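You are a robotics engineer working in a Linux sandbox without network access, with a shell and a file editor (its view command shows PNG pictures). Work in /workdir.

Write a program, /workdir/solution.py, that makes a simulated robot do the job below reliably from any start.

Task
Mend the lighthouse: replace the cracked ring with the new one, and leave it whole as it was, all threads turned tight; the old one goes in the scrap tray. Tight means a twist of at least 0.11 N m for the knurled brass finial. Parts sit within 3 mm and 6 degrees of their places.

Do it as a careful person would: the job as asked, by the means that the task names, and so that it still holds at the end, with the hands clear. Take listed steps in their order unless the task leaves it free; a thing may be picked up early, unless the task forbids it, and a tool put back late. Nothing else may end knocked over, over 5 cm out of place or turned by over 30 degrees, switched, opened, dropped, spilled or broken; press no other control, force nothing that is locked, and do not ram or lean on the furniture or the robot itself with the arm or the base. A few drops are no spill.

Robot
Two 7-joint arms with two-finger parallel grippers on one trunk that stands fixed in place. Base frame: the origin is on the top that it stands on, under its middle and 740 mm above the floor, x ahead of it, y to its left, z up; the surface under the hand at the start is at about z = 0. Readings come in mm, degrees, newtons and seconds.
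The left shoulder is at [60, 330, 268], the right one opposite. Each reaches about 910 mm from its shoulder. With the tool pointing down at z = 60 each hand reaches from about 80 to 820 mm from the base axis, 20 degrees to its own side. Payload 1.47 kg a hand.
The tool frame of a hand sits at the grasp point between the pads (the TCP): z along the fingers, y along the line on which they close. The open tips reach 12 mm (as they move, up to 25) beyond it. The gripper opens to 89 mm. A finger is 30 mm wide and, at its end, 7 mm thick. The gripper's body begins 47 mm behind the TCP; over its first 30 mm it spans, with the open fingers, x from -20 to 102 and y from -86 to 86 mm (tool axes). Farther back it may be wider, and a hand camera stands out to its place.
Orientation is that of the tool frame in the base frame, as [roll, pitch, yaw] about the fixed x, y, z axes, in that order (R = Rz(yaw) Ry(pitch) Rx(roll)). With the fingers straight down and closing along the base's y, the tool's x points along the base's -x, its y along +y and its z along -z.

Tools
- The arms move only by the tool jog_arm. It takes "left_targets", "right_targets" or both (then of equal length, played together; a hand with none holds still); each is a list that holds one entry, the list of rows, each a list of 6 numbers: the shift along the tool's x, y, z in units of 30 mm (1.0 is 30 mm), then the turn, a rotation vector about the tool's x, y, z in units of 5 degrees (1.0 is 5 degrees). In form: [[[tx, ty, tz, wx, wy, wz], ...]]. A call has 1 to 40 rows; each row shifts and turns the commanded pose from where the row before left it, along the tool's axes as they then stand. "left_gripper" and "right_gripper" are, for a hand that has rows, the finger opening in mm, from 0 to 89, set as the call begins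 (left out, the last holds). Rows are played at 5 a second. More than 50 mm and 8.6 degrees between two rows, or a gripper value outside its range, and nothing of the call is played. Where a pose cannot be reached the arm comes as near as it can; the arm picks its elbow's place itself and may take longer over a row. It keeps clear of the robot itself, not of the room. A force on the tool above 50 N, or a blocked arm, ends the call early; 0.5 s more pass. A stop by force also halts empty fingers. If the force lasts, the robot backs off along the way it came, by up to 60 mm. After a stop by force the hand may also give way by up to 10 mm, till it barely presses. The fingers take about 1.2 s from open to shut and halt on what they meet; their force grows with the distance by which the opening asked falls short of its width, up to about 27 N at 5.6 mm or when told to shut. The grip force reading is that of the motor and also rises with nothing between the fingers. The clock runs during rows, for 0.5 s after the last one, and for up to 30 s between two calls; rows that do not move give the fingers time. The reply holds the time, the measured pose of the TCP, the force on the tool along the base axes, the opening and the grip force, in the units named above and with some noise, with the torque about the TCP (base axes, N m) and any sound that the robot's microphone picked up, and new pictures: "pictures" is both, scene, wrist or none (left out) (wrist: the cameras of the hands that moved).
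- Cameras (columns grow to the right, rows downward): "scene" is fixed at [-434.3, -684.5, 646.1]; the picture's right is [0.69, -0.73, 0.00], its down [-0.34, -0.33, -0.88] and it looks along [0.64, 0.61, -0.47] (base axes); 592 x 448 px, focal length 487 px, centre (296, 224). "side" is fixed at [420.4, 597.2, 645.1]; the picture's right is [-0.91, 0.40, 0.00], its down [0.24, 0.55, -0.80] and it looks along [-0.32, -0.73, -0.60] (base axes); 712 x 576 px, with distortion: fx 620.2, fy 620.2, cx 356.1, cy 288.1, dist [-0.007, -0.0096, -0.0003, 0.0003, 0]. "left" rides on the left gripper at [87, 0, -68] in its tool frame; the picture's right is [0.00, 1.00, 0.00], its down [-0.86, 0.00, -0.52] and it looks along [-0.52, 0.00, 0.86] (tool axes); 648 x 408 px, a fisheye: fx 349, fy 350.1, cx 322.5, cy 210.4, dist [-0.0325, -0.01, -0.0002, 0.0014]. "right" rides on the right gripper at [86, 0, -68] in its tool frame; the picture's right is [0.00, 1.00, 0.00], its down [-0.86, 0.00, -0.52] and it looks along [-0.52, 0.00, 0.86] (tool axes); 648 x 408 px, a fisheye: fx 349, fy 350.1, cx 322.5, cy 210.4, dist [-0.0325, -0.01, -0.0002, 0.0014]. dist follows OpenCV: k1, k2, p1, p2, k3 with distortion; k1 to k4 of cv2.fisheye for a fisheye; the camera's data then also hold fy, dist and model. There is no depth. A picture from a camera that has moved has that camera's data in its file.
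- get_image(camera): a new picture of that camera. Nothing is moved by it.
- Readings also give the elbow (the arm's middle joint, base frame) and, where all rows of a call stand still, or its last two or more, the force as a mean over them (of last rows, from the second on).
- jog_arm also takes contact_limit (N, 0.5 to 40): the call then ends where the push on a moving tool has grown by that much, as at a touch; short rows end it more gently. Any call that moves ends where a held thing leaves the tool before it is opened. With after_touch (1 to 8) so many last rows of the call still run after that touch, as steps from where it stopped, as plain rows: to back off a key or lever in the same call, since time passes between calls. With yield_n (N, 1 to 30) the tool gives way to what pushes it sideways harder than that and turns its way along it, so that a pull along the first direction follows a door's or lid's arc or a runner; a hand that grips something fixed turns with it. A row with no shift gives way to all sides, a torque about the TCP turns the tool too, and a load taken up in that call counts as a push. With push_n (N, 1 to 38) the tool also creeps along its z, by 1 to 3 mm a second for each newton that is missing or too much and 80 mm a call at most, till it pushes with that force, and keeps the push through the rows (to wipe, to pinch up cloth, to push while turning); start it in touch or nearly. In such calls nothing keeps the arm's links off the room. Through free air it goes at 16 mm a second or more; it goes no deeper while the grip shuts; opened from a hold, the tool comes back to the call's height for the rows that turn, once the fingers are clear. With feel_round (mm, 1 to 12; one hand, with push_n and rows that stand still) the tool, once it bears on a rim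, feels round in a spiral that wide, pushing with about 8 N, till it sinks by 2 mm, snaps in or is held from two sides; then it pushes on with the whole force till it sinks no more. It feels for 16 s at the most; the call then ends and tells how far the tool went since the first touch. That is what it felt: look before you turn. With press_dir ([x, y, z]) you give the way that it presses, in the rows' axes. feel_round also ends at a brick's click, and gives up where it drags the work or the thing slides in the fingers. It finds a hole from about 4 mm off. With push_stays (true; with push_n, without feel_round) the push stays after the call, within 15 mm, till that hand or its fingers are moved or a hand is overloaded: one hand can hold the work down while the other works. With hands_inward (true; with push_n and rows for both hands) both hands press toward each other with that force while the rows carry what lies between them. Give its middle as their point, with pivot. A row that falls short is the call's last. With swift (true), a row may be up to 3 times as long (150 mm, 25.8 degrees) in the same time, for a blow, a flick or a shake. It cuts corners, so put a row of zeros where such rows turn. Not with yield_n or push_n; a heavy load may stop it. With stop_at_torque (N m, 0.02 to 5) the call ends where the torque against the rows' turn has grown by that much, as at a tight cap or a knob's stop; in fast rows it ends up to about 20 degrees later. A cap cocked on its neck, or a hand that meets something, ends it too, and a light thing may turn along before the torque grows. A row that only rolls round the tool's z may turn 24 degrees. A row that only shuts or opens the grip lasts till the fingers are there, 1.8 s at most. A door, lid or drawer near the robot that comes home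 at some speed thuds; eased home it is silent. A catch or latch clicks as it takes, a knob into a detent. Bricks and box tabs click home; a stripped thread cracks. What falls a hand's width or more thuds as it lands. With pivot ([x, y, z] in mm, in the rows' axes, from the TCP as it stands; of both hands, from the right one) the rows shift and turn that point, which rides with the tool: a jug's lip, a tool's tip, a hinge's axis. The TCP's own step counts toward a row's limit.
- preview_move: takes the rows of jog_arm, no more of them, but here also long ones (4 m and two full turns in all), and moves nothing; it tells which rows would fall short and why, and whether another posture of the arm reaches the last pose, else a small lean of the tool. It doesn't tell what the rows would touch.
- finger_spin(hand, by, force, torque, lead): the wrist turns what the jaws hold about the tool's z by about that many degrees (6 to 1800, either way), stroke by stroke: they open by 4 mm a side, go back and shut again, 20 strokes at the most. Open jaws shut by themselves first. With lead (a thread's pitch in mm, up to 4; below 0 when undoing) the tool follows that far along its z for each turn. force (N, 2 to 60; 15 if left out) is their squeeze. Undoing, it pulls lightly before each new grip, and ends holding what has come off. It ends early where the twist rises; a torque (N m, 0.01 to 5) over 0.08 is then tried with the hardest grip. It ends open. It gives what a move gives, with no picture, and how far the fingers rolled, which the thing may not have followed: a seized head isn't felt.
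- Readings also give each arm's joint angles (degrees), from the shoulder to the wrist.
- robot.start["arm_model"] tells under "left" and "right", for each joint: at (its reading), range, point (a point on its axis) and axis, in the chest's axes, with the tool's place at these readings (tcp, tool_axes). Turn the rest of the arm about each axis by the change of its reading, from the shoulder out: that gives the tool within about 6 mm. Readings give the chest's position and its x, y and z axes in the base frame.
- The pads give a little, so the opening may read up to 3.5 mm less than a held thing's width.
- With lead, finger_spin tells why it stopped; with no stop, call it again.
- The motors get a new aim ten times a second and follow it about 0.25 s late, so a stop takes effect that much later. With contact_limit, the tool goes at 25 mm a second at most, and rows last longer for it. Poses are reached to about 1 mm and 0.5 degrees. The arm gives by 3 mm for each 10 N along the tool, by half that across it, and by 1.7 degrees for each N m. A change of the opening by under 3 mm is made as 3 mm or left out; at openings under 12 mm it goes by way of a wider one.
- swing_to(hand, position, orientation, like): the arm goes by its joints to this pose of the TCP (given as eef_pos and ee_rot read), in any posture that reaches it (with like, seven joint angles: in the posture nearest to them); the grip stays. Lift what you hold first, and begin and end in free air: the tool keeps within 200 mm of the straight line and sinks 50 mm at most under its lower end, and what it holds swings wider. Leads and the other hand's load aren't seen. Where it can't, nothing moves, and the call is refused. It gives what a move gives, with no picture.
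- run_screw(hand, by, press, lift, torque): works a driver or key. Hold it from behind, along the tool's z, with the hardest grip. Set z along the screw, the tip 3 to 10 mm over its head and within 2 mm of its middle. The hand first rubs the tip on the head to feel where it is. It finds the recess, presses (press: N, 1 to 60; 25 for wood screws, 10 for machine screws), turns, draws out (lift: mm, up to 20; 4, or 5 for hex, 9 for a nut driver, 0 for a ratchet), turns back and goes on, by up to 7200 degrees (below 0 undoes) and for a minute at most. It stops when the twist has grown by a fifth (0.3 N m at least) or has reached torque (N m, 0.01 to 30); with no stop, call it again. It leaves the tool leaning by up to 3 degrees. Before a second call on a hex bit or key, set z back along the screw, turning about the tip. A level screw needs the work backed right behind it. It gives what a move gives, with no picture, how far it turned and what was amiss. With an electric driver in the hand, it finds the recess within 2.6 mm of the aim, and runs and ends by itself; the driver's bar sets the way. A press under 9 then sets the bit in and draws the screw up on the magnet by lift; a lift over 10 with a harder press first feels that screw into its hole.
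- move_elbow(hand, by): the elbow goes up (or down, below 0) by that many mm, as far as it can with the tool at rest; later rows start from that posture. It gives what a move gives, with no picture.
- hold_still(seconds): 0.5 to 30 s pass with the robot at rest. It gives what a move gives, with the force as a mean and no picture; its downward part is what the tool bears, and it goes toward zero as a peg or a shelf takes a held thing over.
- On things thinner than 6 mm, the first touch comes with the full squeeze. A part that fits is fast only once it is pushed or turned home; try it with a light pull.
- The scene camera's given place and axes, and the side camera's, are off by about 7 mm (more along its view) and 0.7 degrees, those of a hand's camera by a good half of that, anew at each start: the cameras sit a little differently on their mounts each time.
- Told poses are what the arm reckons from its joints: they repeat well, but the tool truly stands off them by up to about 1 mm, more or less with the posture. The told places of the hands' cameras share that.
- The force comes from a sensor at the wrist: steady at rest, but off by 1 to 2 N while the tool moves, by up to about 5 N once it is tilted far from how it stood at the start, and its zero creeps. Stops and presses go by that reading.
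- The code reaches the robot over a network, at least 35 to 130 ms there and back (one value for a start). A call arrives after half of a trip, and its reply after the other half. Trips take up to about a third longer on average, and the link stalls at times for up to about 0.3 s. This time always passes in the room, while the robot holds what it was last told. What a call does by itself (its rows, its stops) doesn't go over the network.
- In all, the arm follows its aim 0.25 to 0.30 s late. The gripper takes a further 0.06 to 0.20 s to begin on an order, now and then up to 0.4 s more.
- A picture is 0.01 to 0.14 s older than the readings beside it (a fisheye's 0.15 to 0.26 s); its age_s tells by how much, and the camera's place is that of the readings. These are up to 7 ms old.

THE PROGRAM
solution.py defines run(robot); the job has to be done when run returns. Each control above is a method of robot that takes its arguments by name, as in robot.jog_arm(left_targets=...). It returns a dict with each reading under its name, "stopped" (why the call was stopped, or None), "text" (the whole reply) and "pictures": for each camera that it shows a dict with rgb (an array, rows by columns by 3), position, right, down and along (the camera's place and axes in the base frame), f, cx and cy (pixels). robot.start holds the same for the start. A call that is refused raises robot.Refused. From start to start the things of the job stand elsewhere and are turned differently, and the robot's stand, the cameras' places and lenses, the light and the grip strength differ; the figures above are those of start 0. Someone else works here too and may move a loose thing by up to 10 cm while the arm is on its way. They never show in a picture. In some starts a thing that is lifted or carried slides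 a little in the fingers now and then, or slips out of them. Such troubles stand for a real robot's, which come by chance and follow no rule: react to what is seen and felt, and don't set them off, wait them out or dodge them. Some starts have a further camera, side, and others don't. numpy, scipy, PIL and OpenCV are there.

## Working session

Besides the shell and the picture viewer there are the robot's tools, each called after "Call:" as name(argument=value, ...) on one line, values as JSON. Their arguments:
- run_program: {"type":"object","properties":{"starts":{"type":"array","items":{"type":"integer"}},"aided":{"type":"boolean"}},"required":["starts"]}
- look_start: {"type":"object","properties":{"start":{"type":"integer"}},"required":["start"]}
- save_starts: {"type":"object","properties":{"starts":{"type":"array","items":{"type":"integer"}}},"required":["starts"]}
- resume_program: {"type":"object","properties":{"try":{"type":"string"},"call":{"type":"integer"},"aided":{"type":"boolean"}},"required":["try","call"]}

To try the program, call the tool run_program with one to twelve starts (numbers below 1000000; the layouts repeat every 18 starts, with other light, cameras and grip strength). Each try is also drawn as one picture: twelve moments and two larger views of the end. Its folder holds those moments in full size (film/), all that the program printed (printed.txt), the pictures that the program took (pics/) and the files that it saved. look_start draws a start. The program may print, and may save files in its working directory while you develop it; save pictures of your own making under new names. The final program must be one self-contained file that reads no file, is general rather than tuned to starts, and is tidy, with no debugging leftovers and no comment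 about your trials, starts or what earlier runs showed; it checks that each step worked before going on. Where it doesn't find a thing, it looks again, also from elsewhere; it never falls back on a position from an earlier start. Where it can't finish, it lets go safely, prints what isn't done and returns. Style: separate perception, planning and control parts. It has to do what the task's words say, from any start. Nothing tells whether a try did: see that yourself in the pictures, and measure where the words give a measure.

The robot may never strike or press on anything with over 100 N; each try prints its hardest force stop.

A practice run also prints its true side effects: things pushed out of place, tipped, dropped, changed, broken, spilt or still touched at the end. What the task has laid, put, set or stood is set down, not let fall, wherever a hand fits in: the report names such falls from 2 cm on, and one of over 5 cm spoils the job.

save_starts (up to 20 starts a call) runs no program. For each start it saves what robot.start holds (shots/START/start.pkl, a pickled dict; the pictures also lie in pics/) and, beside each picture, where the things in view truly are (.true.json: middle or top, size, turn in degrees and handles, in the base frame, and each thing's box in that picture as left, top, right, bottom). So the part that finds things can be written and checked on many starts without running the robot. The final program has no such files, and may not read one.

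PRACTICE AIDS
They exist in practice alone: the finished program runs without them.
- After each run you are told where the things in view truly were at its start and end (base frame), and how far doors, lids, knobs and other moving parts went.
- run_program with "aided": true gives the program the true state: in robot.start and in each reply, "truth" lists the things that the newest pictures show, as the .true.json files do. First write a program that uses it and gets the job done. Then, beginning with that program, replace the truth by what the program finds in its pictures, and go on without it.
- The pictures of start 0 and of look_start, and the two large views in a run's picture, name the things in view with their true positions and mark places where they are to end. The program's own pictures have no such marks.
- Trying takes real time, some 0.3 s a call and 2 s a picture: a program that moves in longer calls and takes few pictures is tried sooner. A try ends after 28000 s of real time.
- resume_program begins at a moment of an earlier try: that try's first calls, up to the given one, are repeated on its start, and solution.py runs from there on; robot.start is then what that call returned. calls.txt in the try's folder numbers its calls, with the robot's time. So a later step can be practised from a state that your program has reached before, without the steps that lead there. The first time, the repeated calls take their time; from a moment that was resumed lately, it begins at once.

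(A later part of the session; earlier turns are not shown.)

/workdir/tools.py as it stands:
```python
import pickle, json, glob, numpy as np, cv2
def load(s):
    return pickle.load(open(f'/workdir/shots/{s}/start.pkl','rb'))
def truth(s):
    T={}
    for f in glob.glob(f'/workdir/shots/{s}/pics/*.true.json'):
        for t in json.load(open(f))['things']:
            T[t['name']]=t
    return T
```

View /workdir/v/a.png

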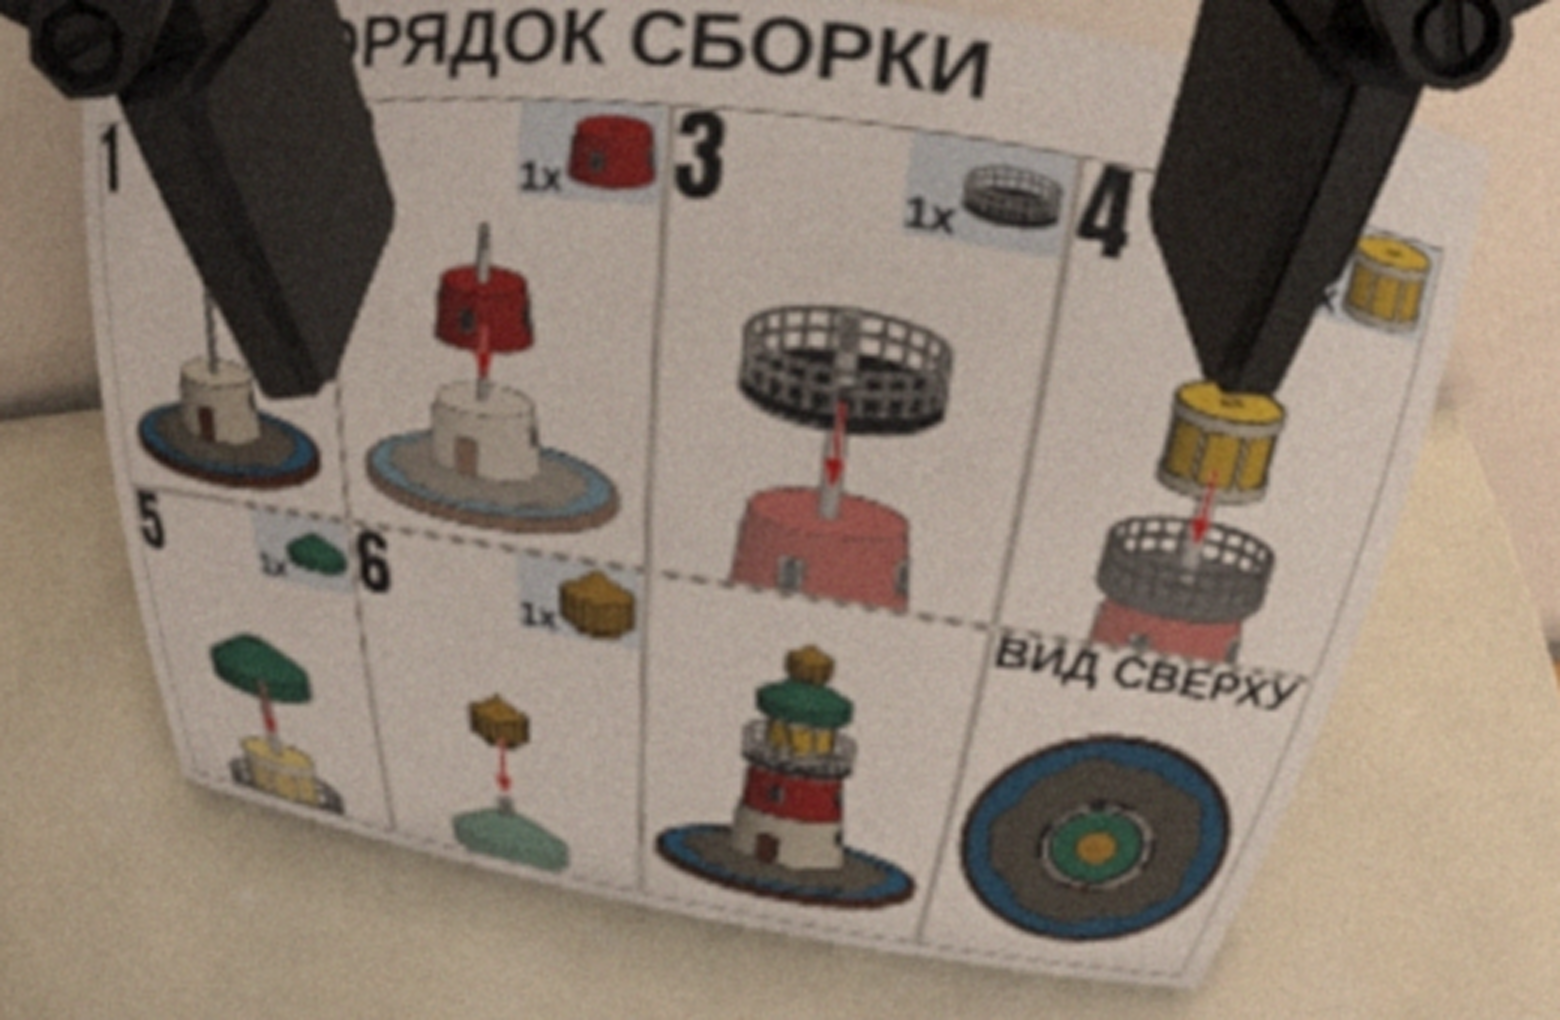

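View /workdir/v/b.png

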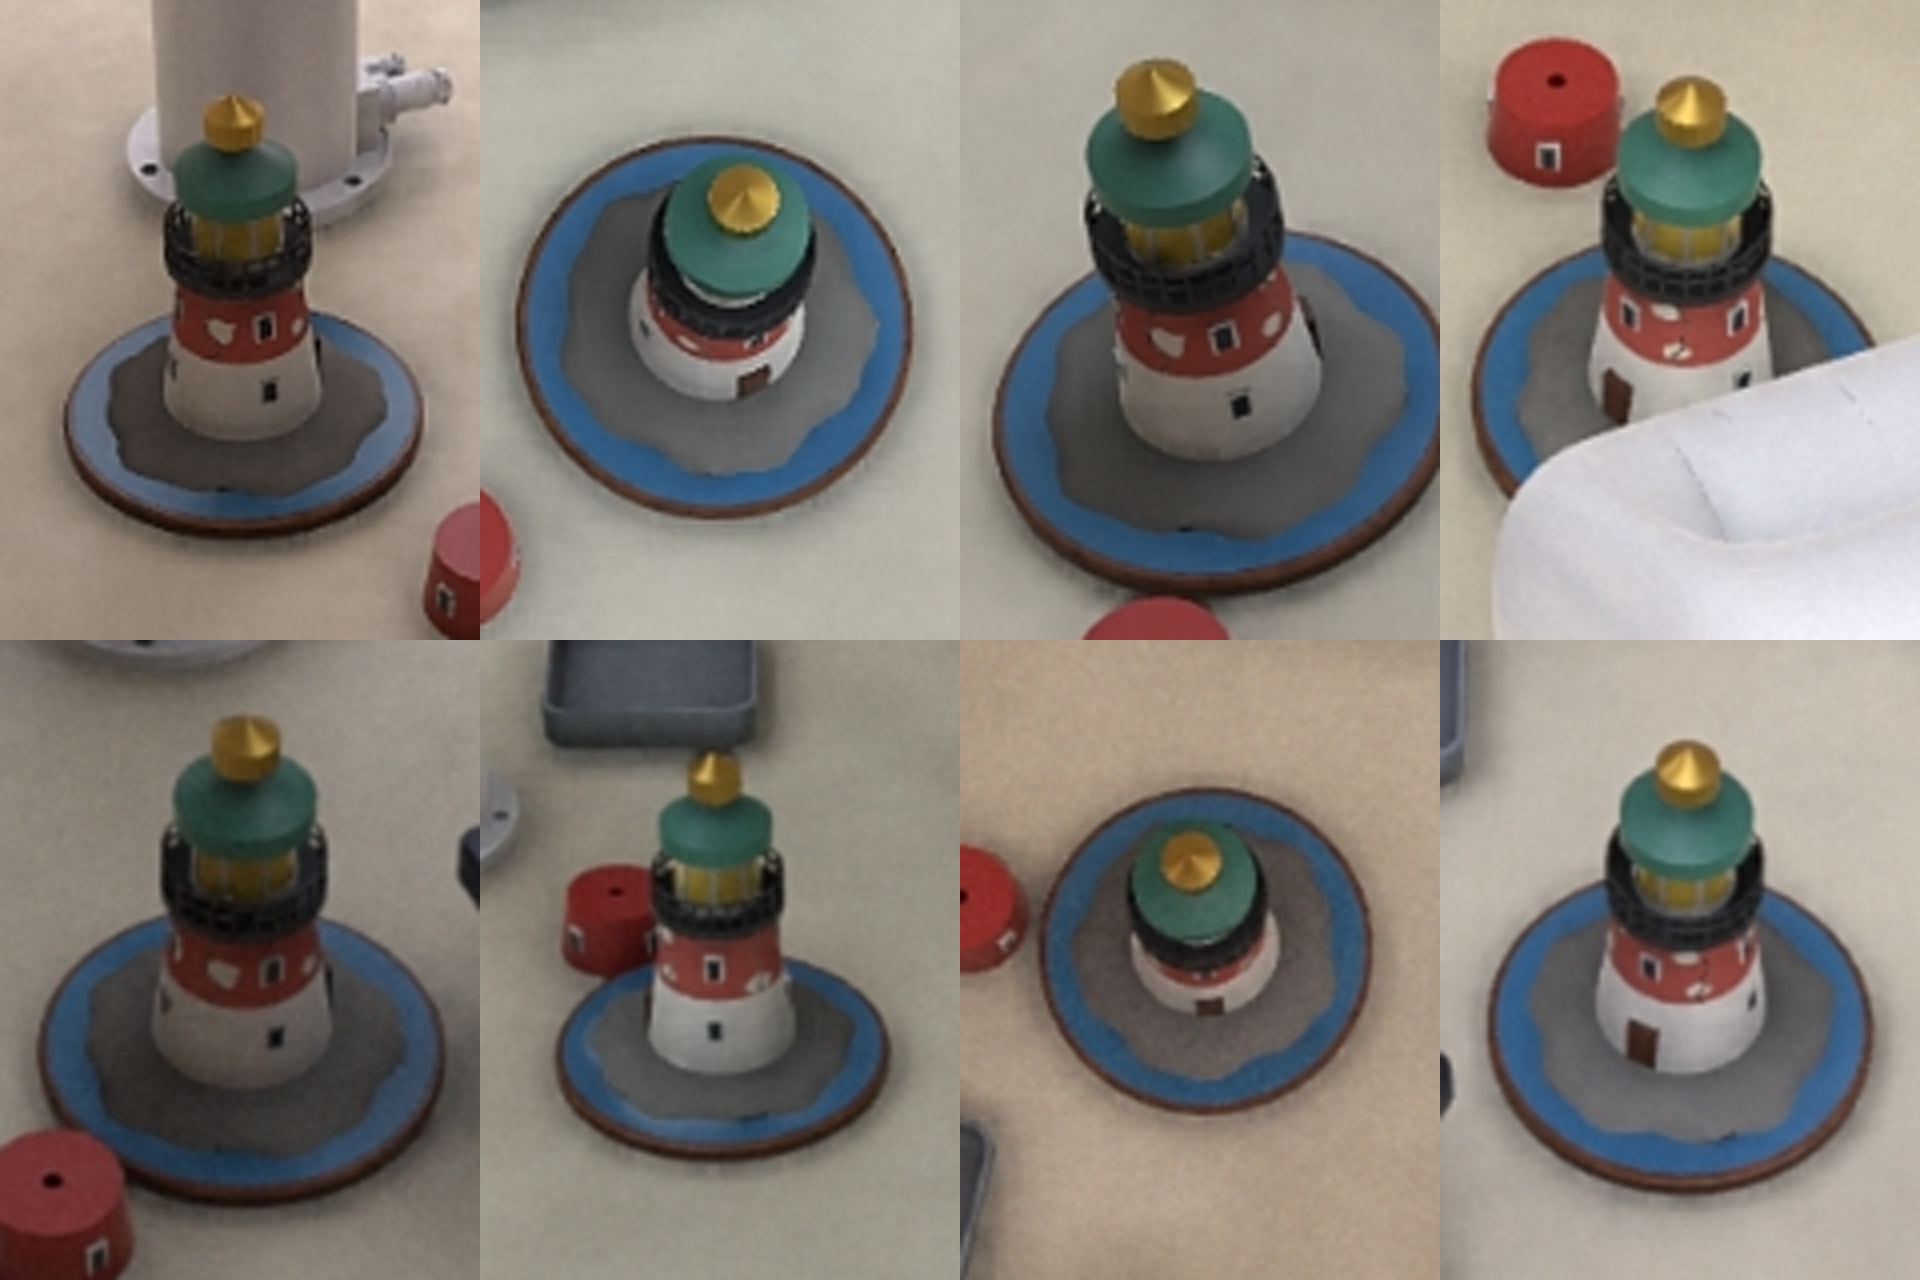

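```bash
cd /workdir; mkdir -p dev; cat > dev/base.py <<'E'
import numpy as np, cv2, pickle, time
from scipy.spatial.transform import Rotation as Rot
def rpy(a): return Rot.from_euler('xyz',a,degrees=True).as_matrix()
def to_rpy(R): return Rot.from_matrix(R).as_euler('xyz',degrees=True).tolist()
def hand_R(az,tilt=0.):
    """camera side (tool +x) toward azimuth az; tilt>0 leans the wrist toward az"""
    R=rpy([180,0,az])
    return R@Rot.from_euler('y',-tilt,degrees=True).as_matrix()
class X:
    def __init__(s,robot):
        s.r=robot; s.last=robot.start; s.n=0
    def pose(s,h): return np.array(s.last[h+'_eef_pos']),rpy(s.last[h+'_ee_rot'])
    def rows(s,h,p,R,step=30,ang=7):
        p0,R0=s.pose(h); p=np.array(p,float)
        w=Rot.from_matrix(R0.T@R).as_rotvec()
        n=int(max(1,np.ceil(np.linalg.norm(p-p0)/step),np.ceil(np.degrees(np.linalg.norm(w))/ang)))
        rows=[];Rc=R0
        for i in range(n):
            rows.append((Rc.T@(p-p0)/n/30).tolist()+(np.degrees(w)/n/5).tolist())
            Rc=Rc@Rot.from_rotvec(w/n).as_matrix()
        return rows
    def jog(s,h,rows,grip=None,**k):
        if grip is not None: k[h+'_gripper']=grip
        s.last=s.r.jog_arm(**{h+'_targets':[rows]},**k); return s.last
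    def move(s,h,p,R,step=30,ang=7,grip=None,**k):
        rows=s.rows(h,p,R,step,ang)
        for i in range(0,len(rows),40): s.jog(h,rows[i:i+40],grip,**k)
        q,Q=s.pose(h)
        print('move',h,np.round(p,1),'err',np.round(q-p,1),round(np.degrees(Rot.from_matrix(Q.T@R).magnitude()),1),'F',s.last[h+'_contact_force'],'T',s.last[h+'_ft_torque'],'op',s.last[h+'_opening'],s.last[h+'_finger_force'],'J',s.last[h+'_joint angles'],s.last['stopped'])
        return s.last
    def grip(s,h,w):
        s.jog(h,[[0]*6]*3,w); print('grip',w,s.last[h+'_opening'],s.last[h+'_finger_force'],s.last[h+'_contact_force'],s.last[h+'_ft_torque'],s.last[h+'_eef_pos'])
    def shot(s,h,tag=''):
        r=s.r.get_image(camera=h)
        d=dict(pic=r['pictures'][h],pose=s.pose(h) if h in('left','right') else None,truth=r.get('truth'),tag=tag,opening=s.last.get(h+'_opening'))
        pickle.dump(d,open(f'shot_{s.n:03d}_{h}_{tag}.pkl','wb')); s.n+=1
        return r
E
cat > dev/e1.py <<'E'
def run(robot):
    x=X(robot); h='right'
    T={t['name']:t for t in robot.start['truth']} if isinstance(robot.start['truth'],list) else robot.start['truth']
    print(T)
    L=np.array(T['cracked ring']['centre'])*[1,1,0]; N=np.array(T['new ring']['centre'])*[1,1,0]
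    p,R=x.pose('left'); x.move('left',[380,420,380],R)
    print(x.last['text'])
    def u(a): return np.array([np.cos(np.radians(a)),np.sin(np.radians(a)),0])
    x.move(h,L+[0,0,300],hand_R(180)); r=x.shot(h,'a'); print(r.keys(), r['text'])
    x.move(h,L+[0,0,200],hand_R(180)); x.shot(h,'b')
    x.move(h,L+[0,0,200],hand_R(-120)); x.shot(h,'c')
    x.move(h,L+[0,0,200],hand_R(-60)); x.shot(h,'d')
    x.move(h,L+[0,0,200],hand_R(0)); x.shot(h,'e')
    x.move(h,L+[0,0,200],hand_R(-60))
    x.move(h,L+[0,0,200],hand_R(-120))
    print(robot.preview_move(right_targets=[x.rows(h,L+[0,0,200],hand_R(-120,35))]))
    x.move(h,L+[0,0,200],hand_R(-120,35)); x.shot(h,'f')
    x.move(h,L+[0,0,150],hand_R(-120,35)); x.shot(h,'g')
    x.move(h,L+[0,0,200],hand_R(-120,35))
    x.move(h,N+[0,0,200],hand_R(180)); x.shot(h,'h')
    x.move(h,N+[0,0,120],hand_R(90)); x.shot(h,'i')
    x.move(h,N+[0,0,50],hand_R(90)); x.shot(h,'j')
    x.move(h,N+[0,0,200],hand_R(90))
    for w in (70,55,45,35,22,0): x.grip(h,w); x.shot(h,f'w{w}'); x.shot('scene',f'w{w}')
E
cat dev/base.py dev/e1.py > solution.py
```

```text
(no output)
```

Call:
run_program(starts=[3], aided=true)

```text
start 3: the program ran to its end; ended at 41 s after 44 calls; force stops 0; side effects: none; picture: runs/002_start3/film.png
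truly, at the start (base frame, mm): new ring middle [198.0, 76.0, 15.0], turned -116.0 degrees; railed gallery middle [240.0, -50.0, 92.0], turned -90.0 degrees; lighthouse lantern middle [240.0, -50.0, 103.0], turned -90.0 degrees; lighthouse roof middle [240.0, -50.0, 127.0], turned -90.0 degrees; knurled brass finial middle [240.0, -50.0, 148.0], turned -90.0 degrees; cracked ring middle [240.0, -50.0, 67.0], turned -90.0 degrees; mayak scrap top [194.0, 274.0, 4.0], turned -105.0 degrees; leaflet middle [468.0, -180.0, 133.0], turned -99.0 degrees; lighthouse rock middle [240.0, -50.0, 73.0], turned -90.0 degrees; scrap tray middle [194.0, 274.0, 13.0], turned -105.0 degrees; glue bottle middle [645.0, 350.0, 60.0], turned -90.0 degrees
truly, at the end (base frame, mm): new ring middle [198.0, 76.0, 15.0], turned -116.0 degrees; railed gallery middle [240.0, -50.0, 92.0], turned -90.0 degrees; lighthouse lantern middle [240.0, -50.0, 103.0], turned -90.0 degrees; lighthouse roof middle [240.0, -50.0, 127.0], turned -90.0 degrees; knurled brass finial middle [240.0, -50.0, 148.0], turned -90.0 degrees; cracked ring middle [240.0, -50.0, 67.0], turned -90.0 degrees; mayak scrap top [194.0, 274.0, 4.0], turned -105.0 degrees; lighthouse rock middle [240.0, -50.0, 73.0], turned -90.0 degrees; scrap tray middle [194.0, 274.0, 13.0], turned -105.0 degrees; leaflet middle [468.0, -180.0, 133.0], turned -99.0 degrees; glue bottle middle [645.0, 350.0, 60.0], turned -90.0 degrees; paint pot middle [635.0, 450.0, 26.0], turned -60.0 degrees
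, 'centre': [240.0, -50.0, 67.0], 'size': [55.0, 55.0, 30.0], 'yaw': -90.0, 'tilt': 0, 'foot_top_z': [52.0, 82.0]}, {'name': 'mayak scrap', 'top': [194.0, 274.0, 4.0], 'size': [124.0, 104.0], 'yaw': -105.0}, {'name': 'lighthouse rock', 'centre': [240.0, -50.0, 73.0], 'size': [148.0, 148.0, 146.0], 'yaw': -90.0, 'tilt': 0, 'foot_top_z': [0.0, 146.0]}, {'name': 'leaflet', 'centre': [468.0, -180.0, 133.0], 'size': [420.0, 193.0, 265.0], 'yaw': -99.0, 'tilt': 0, 'foot_top_z': [0.0, 265.0]}, {'name': 'scrap tray', 'centre': [194.0, 274.0, 13.0], 'size': [130.0, 110.0, 25.0], 'yaw': -105.0, 'tilt': 0, 'foot_top_z': [0.0, 25.0]}, {'name': 'glue bottle', 'centre': [645.0, 350.0, 60.0], 'size': [42.0, 40.0, 120.0], 'yaw': -90.0, 'tilt': 0, 'foot_top_z': [0.0, 120.0]}, {'name': 'paint pot', 'centre': [635.0, 450.0, 26.0], 'size': [48.0, 48.0, 52.0], 'yaw': -60.0, 'tilt': 0, 'foot_top_z': [0.0, 52.0]}], 'pictures': {}}
move right [240. -50. 200.] err [-0.3 -0.4 -1. ] 0.5 F [0.1, 0.4, 0.1] T [-0.05, 0.01, -0.01] op 88.8 0.1 J [119.9, -99.2, -58.6, 169.1, -87.4, 81.6, -130.7] None
move right [240. -50. 150.] err [0.3 0.1 0.1] 0.2 F [-0.2, -0.2, 0.4] T [-0.03, 0.0, 0.0] op 88.8 0.1 J [113.1, -95.3, -72.1, 172.8, -98.4, 73.4, -131.8] None
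move right [240. -50. 200.] err [-0.2 -0.5  0.6] 0.1 F [0.0, 0.2, 0.3] T [-0.03, 0.0, -0.01] op 88.8 0.0 J [118.1, -96.1, -58.0, 168.9, -85.6, 78.3, -131.6] None
move right [198.  76. 200.] err [-0.4  0.4  0. ] 0.2 F [-0.1, 0.1, 0.0] T [-0.01, -0.02, 0.0] op 88.8 0.0 J [166.8, -58.1, -73.8, 123.7, -55.0, 84.4, -66.4] None
move right [198.  76. 120.] err [-0.4  0.1 -1. ] 0.4 F [-0.1, 0.2, 0.3] T [-0.03, -0.01, 0.0] op 88.8 0.0 J [167.2, -42.0, -89.2, 130.8, -49.7, 61.8, 17.4] None
move right [198.  76.  50.] err [-0.4 -0.4  0. ] 0.4 F [0.0, -0.2, 0.3] T [0.02, 0.01, 0.01] op 88.8 0.1 J [175.1, -44.0, -102.9, 132.9, -57.8, 52.6, 21.5] None
move right [198.  76. 200.] err [-0.9  0.5  0.6] 0.2 F [-0.1, 0.2, 0.0] T [-0.03, -0.02, 0.0] op 88.8 0.0 J [160.4, -41.1, -75.9, 125.4, -42.3, 72.2, 14.4] None
grip 70 69.9 0.0 [-0.4, 0.1, 0.1] [0.0, -0.07, 0.0] [197.0, 76.4, 200.3]
grip 55 54.8 0.0 [-0.3, -0.1, 0.2] [0.02, -0.04, 0.0] [197.0, 76.4, 200.3]
grip 45 44.7 0.0 [-0.2, 0.0, 0.0] [0.0, -0.03, 0.0] [196.9, 76.5, 200.3]
grip 35 34.9 0.1 [-0.2, 0.0, 0.1] [0.01, -0.02, 0.0] [196.9, 76.4, 200.2]
grip 22 22.1 0.1 [-0.4, 0.1, 0.1] [-0.01, -0.05, -0.01] [196.9, 76.4, 200.2]
grip 0 0.0 17.5 [-0.2, 0.1, -0.1] [-0.02, -0.04, -0.01] [196.9, 76.4, 200.2]
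```

```bash
cd /workdir; ls runs/002_start3 runs/002_start3/*/ | head -80; cut -c1-330 runs/002_start3/printed.txt | head -50; cat runs/002_start3/calls.txt | cut -c1-150| head -8
```

```text
runs/002_start3:
calls.txt
film
film.png
pics
printed.txt
shot_000_right_a.pkl
shot_001_right_b.pkl
shot_002_right_c.pkl
shot_003_right_d.pkl
shot_004_right_e.pkl
shot_005_right_f.pkl
shot_006_right_g.pkl
shot_007_right_h.pkl
shot_008_right_i.pkl
shot_009_right_j.pkl
shot_010_right_w70.pkl
shot_011_scene_w70.pkl
shot_012_right_w55.pkl
shot_013_scene_w55.pkl
shot_014_right_w45.pkl
shot_015_scene_w45.pkl
shot_016_right_w35.pkl
shot_017_scene_w35.pkl
shot_018_right_w22.pkl
shot_019_scene_w22.pkl
shot_020_right_w0.pkl
shot_021_scene_w0.pkl
solution.py

runs/002_start3/film/:
00_0s.png
01_6s.png
02_12s.png
03_17s.png
04_24s.png
05_30s.png
06_34s.png
07_35s.png
08_37s.png
09_39s.png
10_41s.png
11_41s.png

runs/002_start3/pics/:
000_left.json
000_left.png
000_right.json
000_right.png
000_scene.json
000_scene.png
000_side.json
000_side.png
003_right.json
003_right.png
006_right.json
006_right.png
008_right.json
008_right.png
011_right.json
011_right.png
013_right.json
013_right.png
019_right.json
019_right.png
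021_right.json
021_right.png
025_right.json
025_right.png
027_right.json
027_right.png
029_right.json
029_right.png
033_right.json
033_right.png
034_scene.json
034_scene.png
036_right.json
036_right.png
037_scene.json
{'new ring': {'name': 'new ring', 'centre': [198.0, 76.0, 15.0], 'size': [55.0, 55.0, 30.0], 'yaw': -116.0, 'tilt': 0, 'foot_top_z': [0.0, 30.0]}, 'railed gallery': {'name': 'railed gallery', 'centre': [240.0, -50.0, 92.0], 'size': [58.0, 58.0, 20.0], 'yaw': -90.0, 'tilt': 0, 'foot_top_z': [82.0, 102.0]}, 'lighthouse lantern': {
move left [380 420 380] err [0.  0.6 0. ] 0.1 F [0.2, -0.1, 0.0] T [0.03, 0.03, 0.0] op 88.8 0.1 J [51.0, -43.1, -41.3, 115.8, -27.0, 98.3, -166.0] None
t: 2.6
left_eef_pos: [380.0, 420.6, 380.0]
left_ee_rot: [-179.9, 0.0, 179.9]
left_contact_force: [0.2, -0.1, 0.0]
left_ft_torque: [0.03, 0.03, 0.0]
left_opening: 88.8
left_finger_force: 0.1
left_joint angles: [51.0, -43.1, -41.3, 115.8, -27.0, 98.3, -166.0]
left_elbow: [-21.1, 485.1, 509.0]
right_eef_pos: [353.9, -167.0, 342.5]
right_ee_rot: [-180.0, 0.0, 179.9]
right_contact_force: [0.1, 0.1, 0.2]
right_ft_torque: [-0.01, 0.01, 0.0]
right_opening: 88.8
right_finger_force: 0.0
right_joint angles: [62.8, -31.2, -24.9, 123.8, -12.6, 85.1, -137.7]
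right_elbow: [29.0, -439.0, 543.0]
left joints allow a turn about the tool's z of: [60.0, -360.0]
chest position: [-0.0, -0.0, 268.0]
chest axes: [[1.0, 0.0, 0.0], [0.0, 1.0, 0.0], [0.0, 0.0, 1.0]]
move right [240. -50. 300.] err [-0.4  0.6 -0.3] 0.1 F [0.1, -0.1, 0.1] T [0.02, 0.02, 0.0] op 88.8 0.0 J [68.9, -28.9, -9.1, 131.8, -4.6, 76.9, -118.0] None
dict_keys(['stopped', 'text', 'taken', 'truth', 'pictures']) taken
move right [240. -50. 200.] err [ 0.5 -0.2  0.4] 0.2 F [0.1, 0.1, -0.2] T [-0.01, 0.01, 0.0] op 88.8 0.0 J [68.0, -25.4, -10.1, 145.7, -5.0, 59.6, -118.4] None
move right [240. -50. 200.] err [0.  0.  0.2] 0.3 F [-0.1, 0.2, -0.2] T [-0.02, -0.01, 0.0] op 88.8 0.1 J [80.4, -27.0, -21.3, 145.7, -11.0, 60.2, -173.7] None
move right [240. -50. 200.] err [ 0.  -0.3  0.9] 0.4 F [0.0, 0.2, 0.3] T [-0.04, 0.0, 0.0] op 88.8 0.1 J [171.7, -114.5, -45.4, 136.5, -75.1, 137.5, -175.4] None
move right [240. -50. 200.] err [-0.3  0.   1.4] 59.5 F [-0.4, 0.0, -0.1] T [0.0, -0.05, 0.0] op 88.8 0.0 J [173.7, -115.5, -44.3, 136.0, -75.4, 139.6, -175.1] None
move right [240. -50. 200.] err [ 0.3 -0.4  0. ] 0.3 F [-0.1, 0.1, 0.1] T [-0.01, -0.02, -0.01] op 88.8 0.0 J [173.3, -115.9, -44.4, 136.2, -75.6, 139.4, -175.2] None
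move right [240. -50. 200.] err [-0.1  0.5  0. ] 0.2 F [-0.1, 0.1, 0.1] T [-0.01, -0.02, 0.0] op 88.8 0.1 J [152.3, -90.5, -57.9, 138.4, -65.2, 111.0, -124.9] None
{'stopped': None, 'text': 'every row is in reach', 'every row is in reach': '', 'truth': [{'name': 'new ring', 'centre': [198.0, 76.0, 15.0], 'size': [55.0, 55.0, 30.0], 'yaw': -116.0, 'tilt': 0, 'foot_top_z': [0.0, 30.0]}, {'name': 'railed gallery', 'centre': [240.0, -50.0, 92.0], 'size': [58.0, 58.0, 20.0], 'yaw': -90.0, 'tilt
move right [240. -50. 200.] err [-0.3 -0.4 -1. ] 0.5 F [0.1, 0.4, 0.1] T [-0.05, 0.01, -0.01] op 88.8 0.1 J [119.9, -99.2, -58.6, 169.1, -87.4, 81.6, -130.7] None
move right [240. -50. 150.] err [0.3 0.1 0.1] 0.2 F [-0.2, -0.2, 0.4] T [-0.03, 0.0, 0.0] op 88.8 0.1 J [113.1, -95.3, -72.1, 172.8, -98.4, 73.4, -131.8] None
move right [240. -50. 200.] err [-0.2 -0.5  0.6] 0.1 F [0.0, 0.2, 0.3] T [-0.03, 0.0, -0.01] op 88.8 0.0 J [118.1, -96.1, -58.0, 168.9, -85.6, 78.3, -131.6] None
move right [198.  76. 200.] err [-0.4  0.4  0. ] 0.2 F [-0.1, 0.1, 0.0] T [-0.01, -0.02, 0.0] op 88.8 0.0 J [166.8, -58.1, -73.8, 123.7, -55.0, 84.4, -66.4] None
move right [198.  76. 120.] err [-0.4  0.1 -1. ] 0.4 F [-0.1, 0.2, 0.3] T [-0.03, -0.01, 0.0] op 88.8 0.0 J [167.2, -42.0, -89.2, 130.8, -49.7, 61.8, 17.4] None
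move right [198.  76.  50.] err [-0.4 -0.4  0. ] 0.4 F [0.0, -0.2, 0.3] T [0.02, 0.01, 0.01] op 88.8 0.1 J [175.1, -44.0, -102.9, 132.9, -57.8, 52.6, 21.5] None
move right [198.  76. 200.] err [-0.9  0.5  0.6] 0.2 F [-0.1, 0.2, 0.0] T [-0.03, -0.02, 0.0] op 88.8 0.0 J [160.4, -41.1, -75.9, 125.4, -42.3, 72.2, 14.4] None
grip 70 69.9 0.0 [-0.4, 0.1, 0.1] [0.0, -0.07, 0.0] [197.0, 76.4, 200.3]
grip 55 54.8 0.0 [-0.3, -0.1, 0.2] [0.02, -0.04, 0.0] [197.0, 76.4, 200.3]
grip 45 44.7 0.0 [-0.2, 0.0, 0.0] [0.0, -0.03, 0.0] [196.9, 76.5, 200.3]
grip 35 34.9 0.1 [-0.2, 0.0, 0.1] [0.01, -0.02, 0.0] [196.9, 76.4, 200.2]
grip 22 22.1 0.1 [-0.4, 0.1, 0.1] [-0.01, -0.05, -0.01] [196.9, 76.4, 200.2]
grip 0 0.0 17.5 [-0.2, 0.1, -0.1] [-0.02, -0.04, -0.01] [196.9, 76.4, 200.2]
1 2.6 s jog_arm
2 4.6 s jog_arm
3 4.7 s get_image
4 6.1 s jog_arm
5 6.1 s get_image
6 8.5 s jog_arm
7 8.6 s get_image
8 11.8 s jog_arm
```

View /workdir/runs/002_start3/film.png

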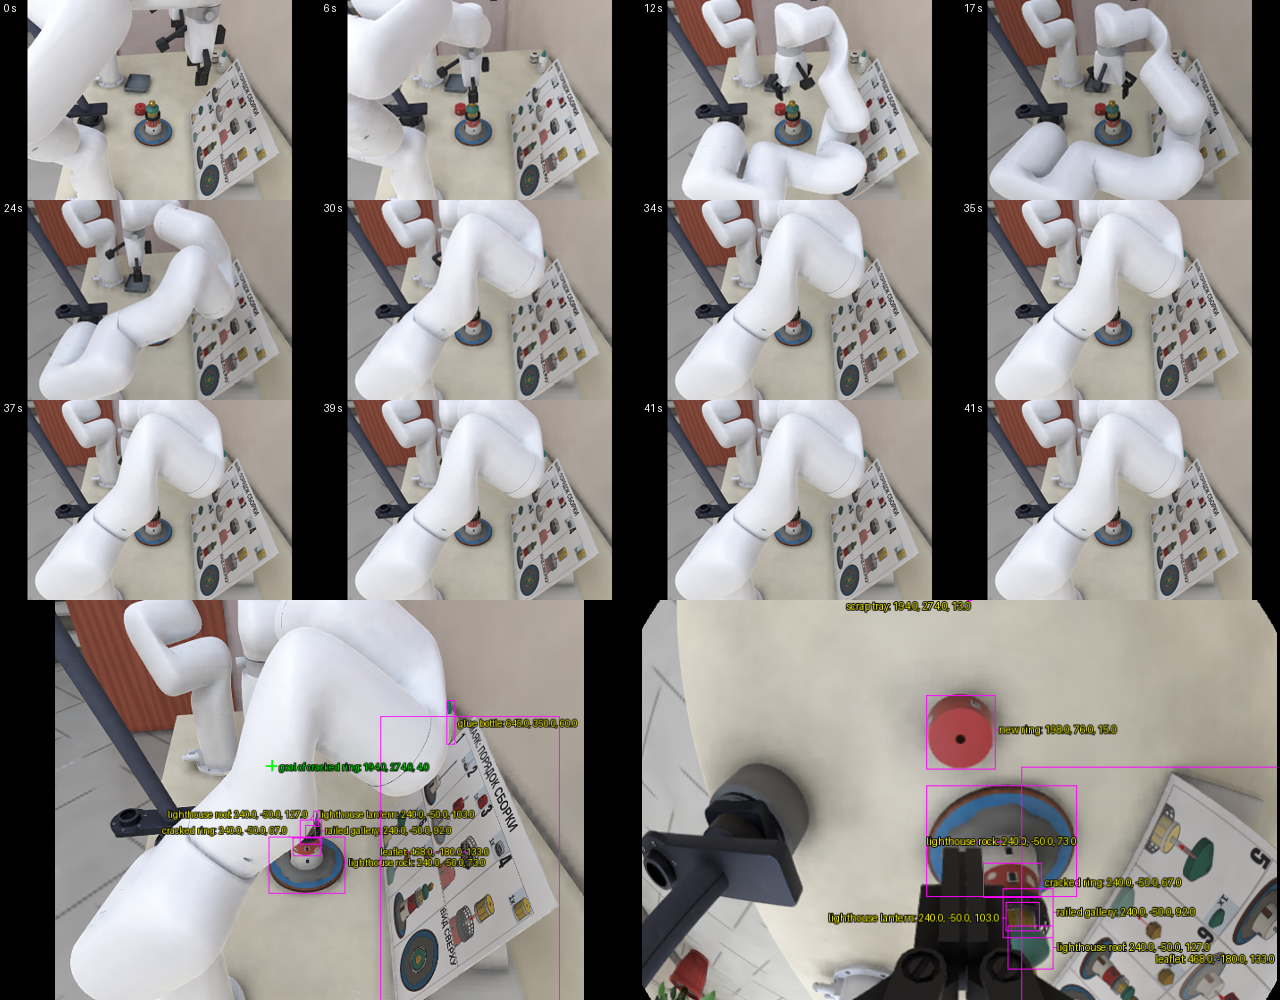

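```bash
cd /workdir; cat >> tools.py <<'E'
def shots(run):
    return [pickle.load(open(f,'rb')) for f in sorted(glob.glob(f'/workdir/runs/{run}/shot_*.pkl'))]
def sheet(ims,cols,name,scale=1.0,labels=None):
    ims=[np.ascontiguousarray(i[:,:,::-1]) for i in ims]
    H=max(i.shape[0] for i in ims);W=max(i.shape[1] for i in ims)
    out=[]
    for k,i in enumerate(ims):
        i=cv2.copyMakeBorder(i,0,H-i.shape[0],0,W-i.shape[1],0)
        i=cv2.resize(i,None,fx=scale,fy=scale,interpolation=cv2.INTER_CUBIC if scale>1 else cv2.INTER_AREA)
        if labels: cv2.putText(i,str(labels[k]),(4,16),0,0.55,(0,255,0),1)
        out.append(i)
    while len(out)%cols: out.append(np.zeros_like(out[0]))
    cv2.imwrite('/workdir/v/'+name+'.png',np.vstack([np.hstack(out[i:i+cols]) for i in range(0,len(out),cols)]))
E
python3 -c "
from tools import *
S=shots('002_start3')
k=[0,1,2,3,5,6,7,8,9]
sheet([S[i]['pic']['rgb'] for i in k],3,'a',1,[S[i]['tag'] for i in k])
"
```

```text
(no output)
```

View /workdir/v/a.png

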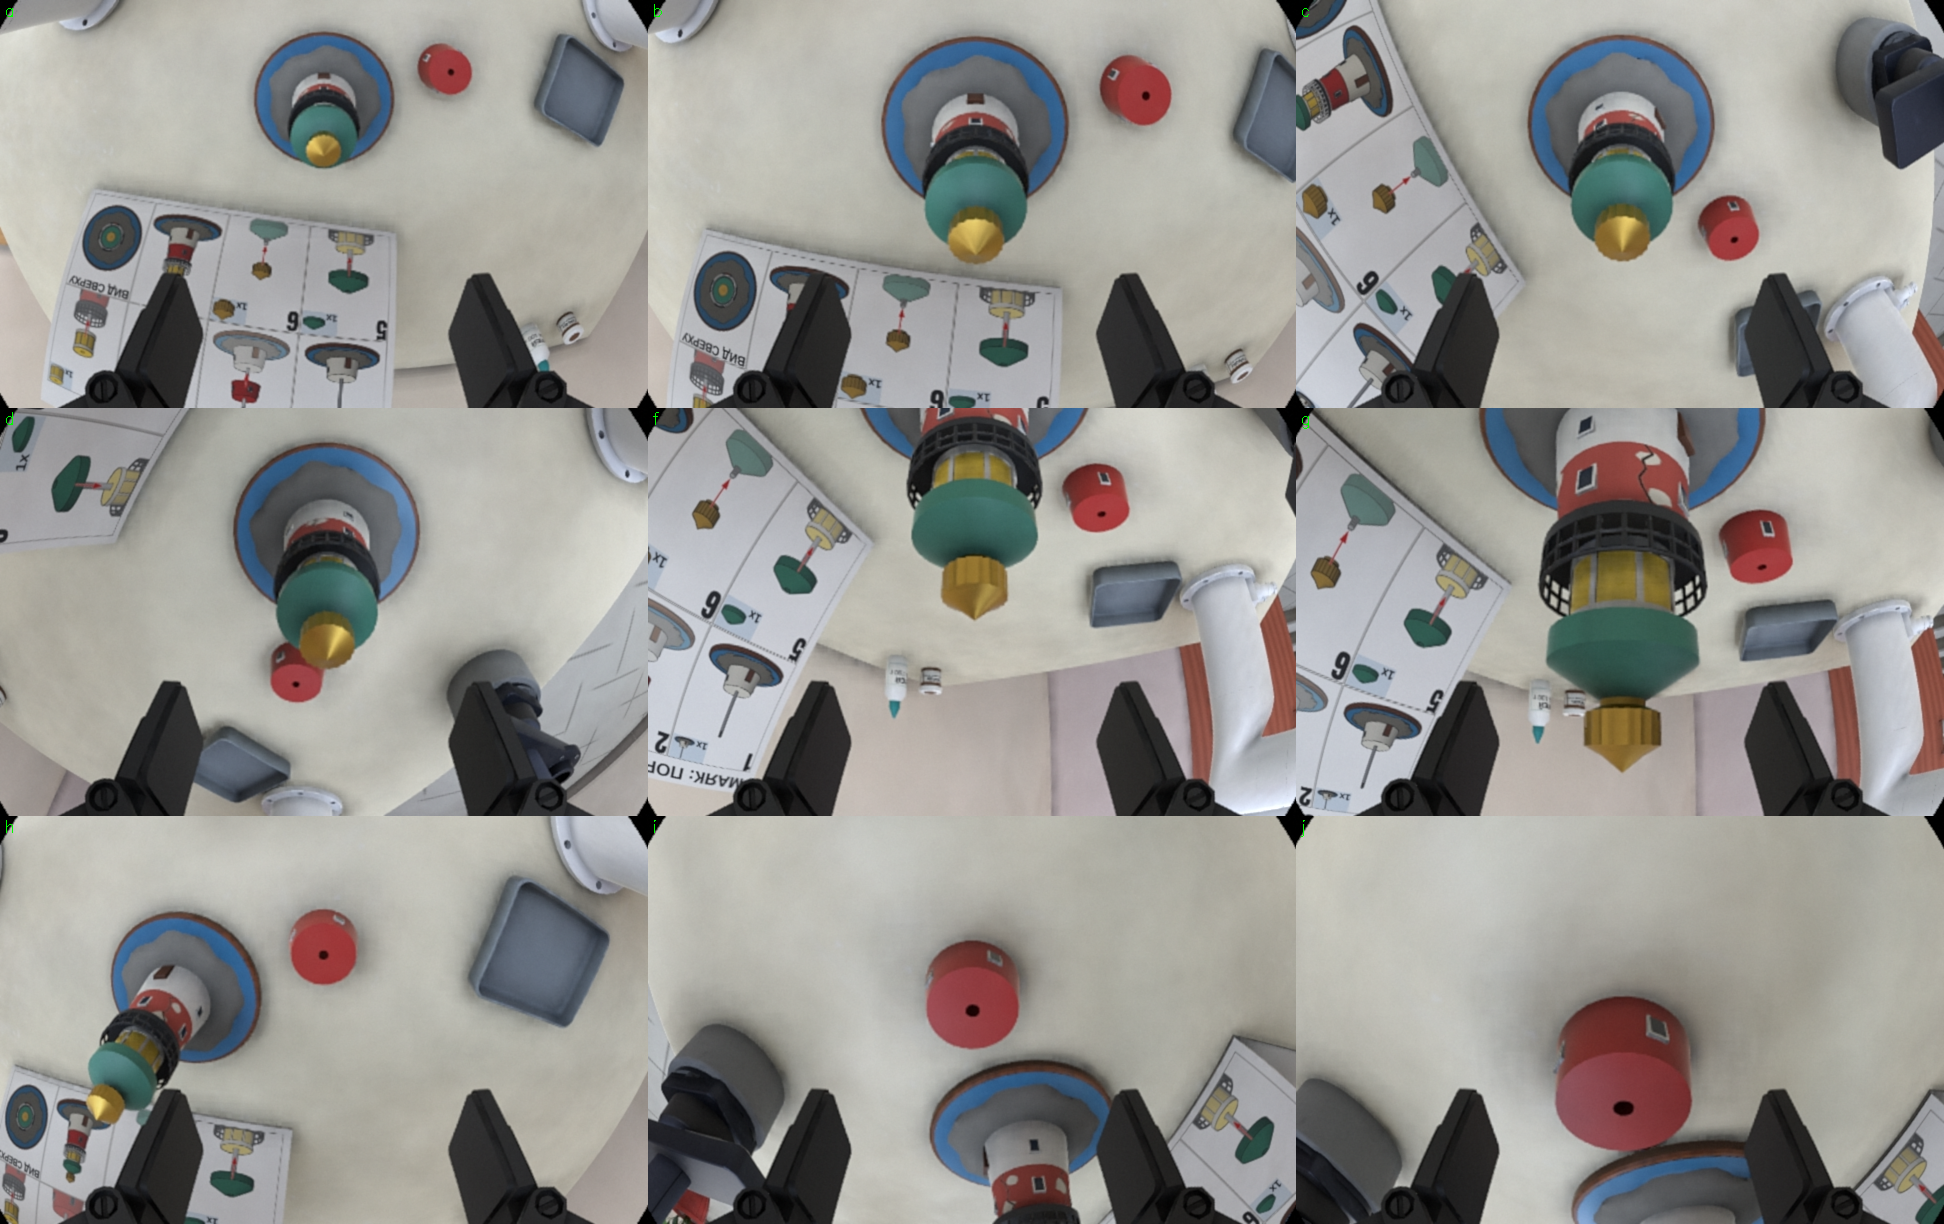

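```bash
cd /workdir; cat >> tools.py <<'E'
def proj(pic,P):
    P=np.asarray(P,float); d=P-pic['position']
    x=d@pic['right'];y=d@pic['down'];z=d@pic['along']
    fy=pic.get('fy',pic['f'])
    if pic.get('model')=='fisheye':
        r=np.hypot(x,y);th=np.arctan2(r,z);k=pic['dist'];t2=th*th
        s=th*(1+t2*(k[0]+t2*(k[1]+t2*(k[2]+t2*k[3]))))/np.maximum(r,1e-9)
        return np.stack([pic['cx']+pic['f']*x*s,pic['cy']+fy*y*s],-1)
    a=x/z;b=y/z
    if 'dist' in pic:
        k=pic['dist'];r2=a*a+b*b;g=1+r2*(k[0]+r2*(k[1]+r2*k[4]))
        a,b=a*g+2*k[2]*a*b+k[3]*(r2+2*a*a),b*g+k[2]*(r2+2*b*b)+2*k[3]*a*b
    return np.stack([pic['cx']+pic['f']*a,pic['cy']+fy*b],-1)
def sample(pic,P):
    uv=proj(pic,P).astype(np.float32)
    return cv2.remap(pic['rgb'],uv[...,0],uv[...,1],cv2.INTER_CUBIC)
E
python3 -c "
from tools import *
S=shots('002_start3')
out=[]
for i in (6,5):
    pic=S[i]['pic']; L=np.array([240,-50,0.]); print(pic['position'],S[i]['pose'])
    v=L-pic['position'];v[2]=0;v/=np.linalg.norm(v); e=np.array([v[1],-v[0],0])
    k=9
    r,z=np.meshgrid(np.arange(-45,45,1/k),np.arange(170,40,-1/k))
    im=sample(pic,L+r[...,None]*e+z[...,None]*np.array([0,0,1])).copy()
    for zz in range(40,170,10): cv2.line(im,(0,(170-zz)*k),(30,(170-zz)*k),(255,0,255),1);cv2.putText(im,str(zz),(32,(170-zz)*k+4),0,0.5,(255,0,255),1)
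    for rr in range(-40,45,10): cv2.line(im,((rr+45)*k,0),((rr+45)*k,30),(255,0,255),1)
    out.append(im)
sheet(out,2,'a')
"
```

```text
[ 184.6 -144.7  157.4] (array([240.3, -49.9, 150.1]), array([[-0.40933281, -0.86639889,  0.2860063 ],
       [-0.71185158,  0.49935048,  0.49387896],
       [-0.57071357, -0.00143318, -0.82114796]]))
[ 183.1 -144.3  205.8] (array([239.7, -50.4, 199. ]), array([[-0.41473238, -0.86213846,  0.29105724],
       [-0.70407587,  0.50667074,  0.49755596],
       [-0.57643232,  0.00142619, -0.81714365]]))
```

View /workdir/v/a.png

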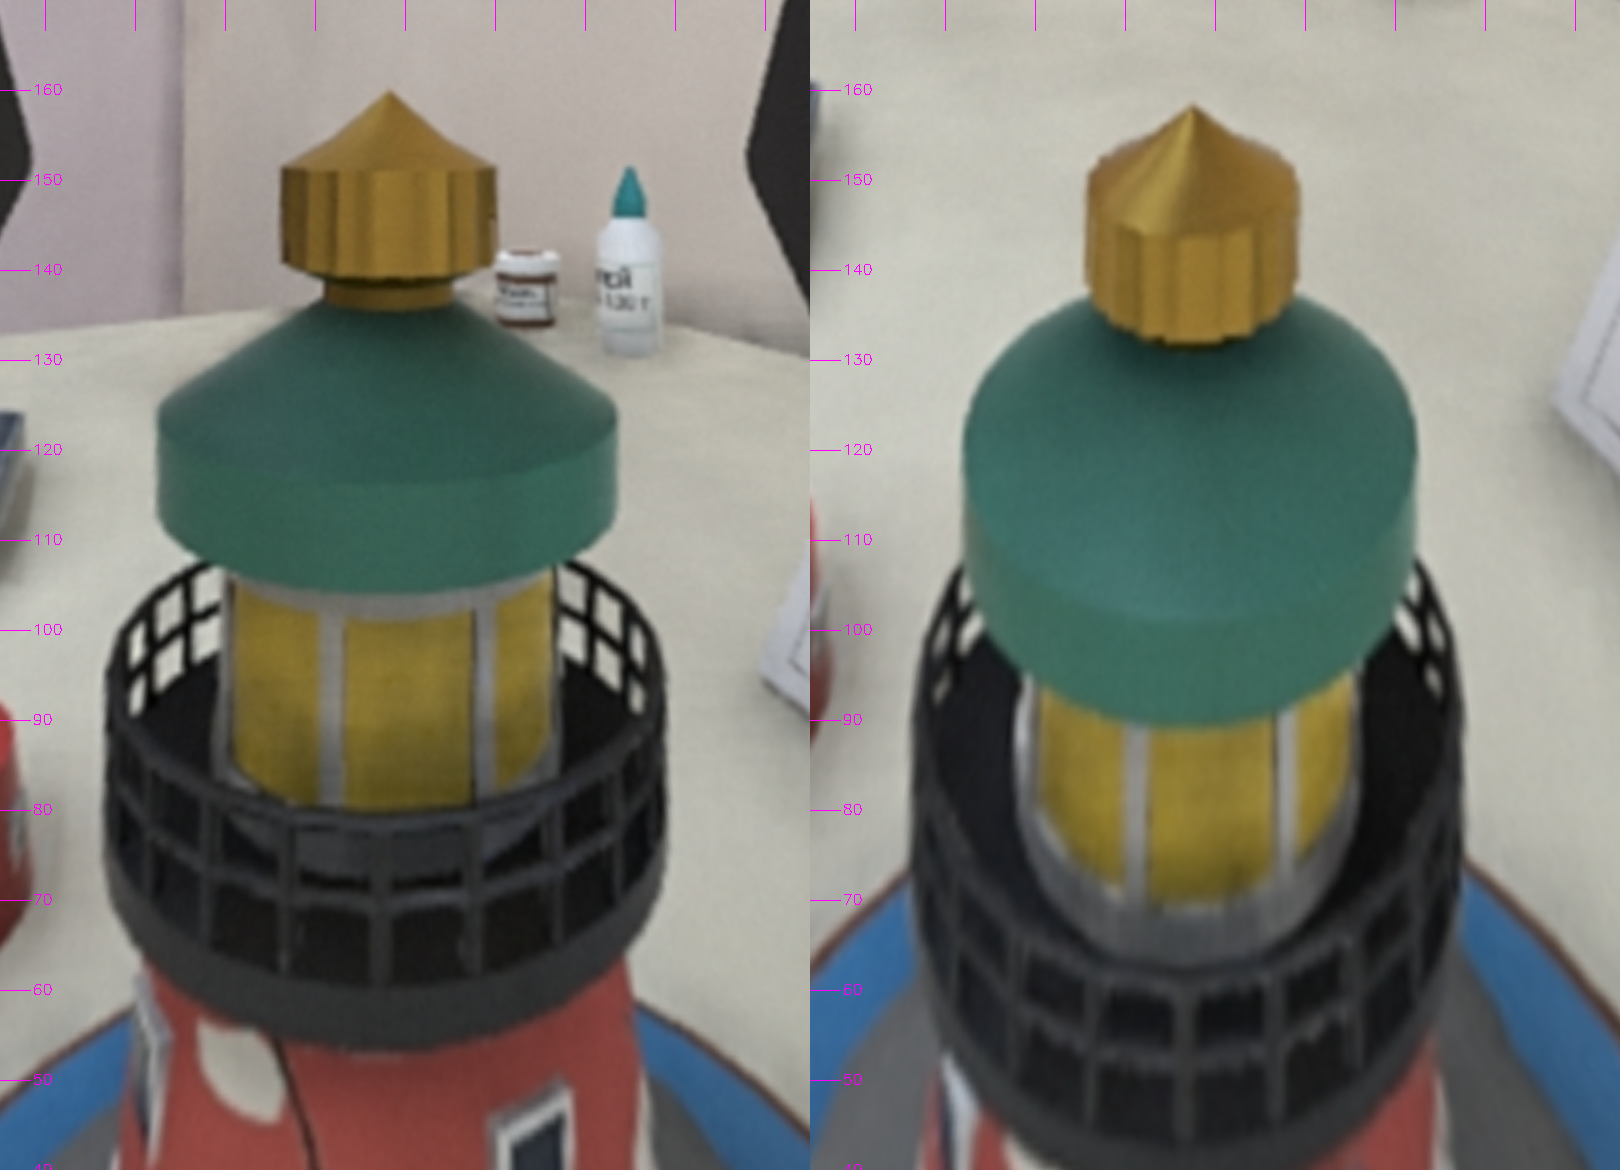

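```bash
cd /workdir; cat >> dev/base.py <<'E'
def tr(x,*names):
    T={t['name']:t for t in x.r.get_image(camera='scene')['truth']}
    for n,t in T.items():
        if any(k in n for k in names): print('   truth',n,t.get('centre'),t.get('yaw'),t.get('tilt'))
    return T
def u(a): return np.array([np.cos(np.radians(a)),np.sin(np.radians(a)),0])
def brief(r):
    print('\n'.join('   | '+l for l in r['text'].split('\n') if not l.startswith(('left_','right_','chest','t:'))))
    print('   t',r['t'],r['stopped'],[ (h,r[h+'_eef_pos'],r[h+'_ee_rot'],r[h+'_contact_force'],r[h+'_ft_torque'],r[h+'_opening'],r[h+'_finger_force']) for h in ('right',)])
def ext(w): return 12+55*(np.sqrt(1-((35.465-(88.8-w)/2)/55)**2)-0.7643)
E
cat > dev/e2.py <<'E'
def run(robot):
    x=X(robot); h='right'
    T={t['name']:t for t in robot.start['truth']}
    L=np.array(T['cracked ring']['centre'])*[1,1,0]; N=np.array(T['new ring']['centre'])*[1,1,0]
    p,R=x.pose('left'); x.move('left',[380,520,380],R)
    R=hand_R(100)
    x.move(h,L+[0,0,300],R)
    # touch the table
    for w in (89,50,23):
        x.move(h,[380,150,250],R,grip=w); x.move(h,[380,150,35],R)
        x.move(h,[380,150,0],R,step=1,contact_limit=3); brief(x.last)
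        x.move(h,[380,150,60],R)
    x.move(h,[380,150,250],R,grip=45)
    x.move(h,L+[0,0,220],R)
    x.move(h,L+[0,0,164],R,step=15); x.move(h,L+[0,0,164],R); x.shot(h,'a')
    x.grip(h,0); x.grip(h,0); x.shot(h,'b')
    tr(x,'finial','rock','roof')
    for i in range(3):
        x.jog(h,[[0,0,0,0,0,-1]]*2); brief(x.last); tr(x,'finial','rock','roof')
    for i in range(8):
        x.last=robot.finger_spin(hand=h,by=-180,lead=-1.0); brief(x.last); tr(x,'finial','rock','roof')
        if x.last['right_finger_force']>5: break
    x.shot(h,'c')
E
cat dev/base.py dev/e2.py > solution.py
```

```text
(no output)
```

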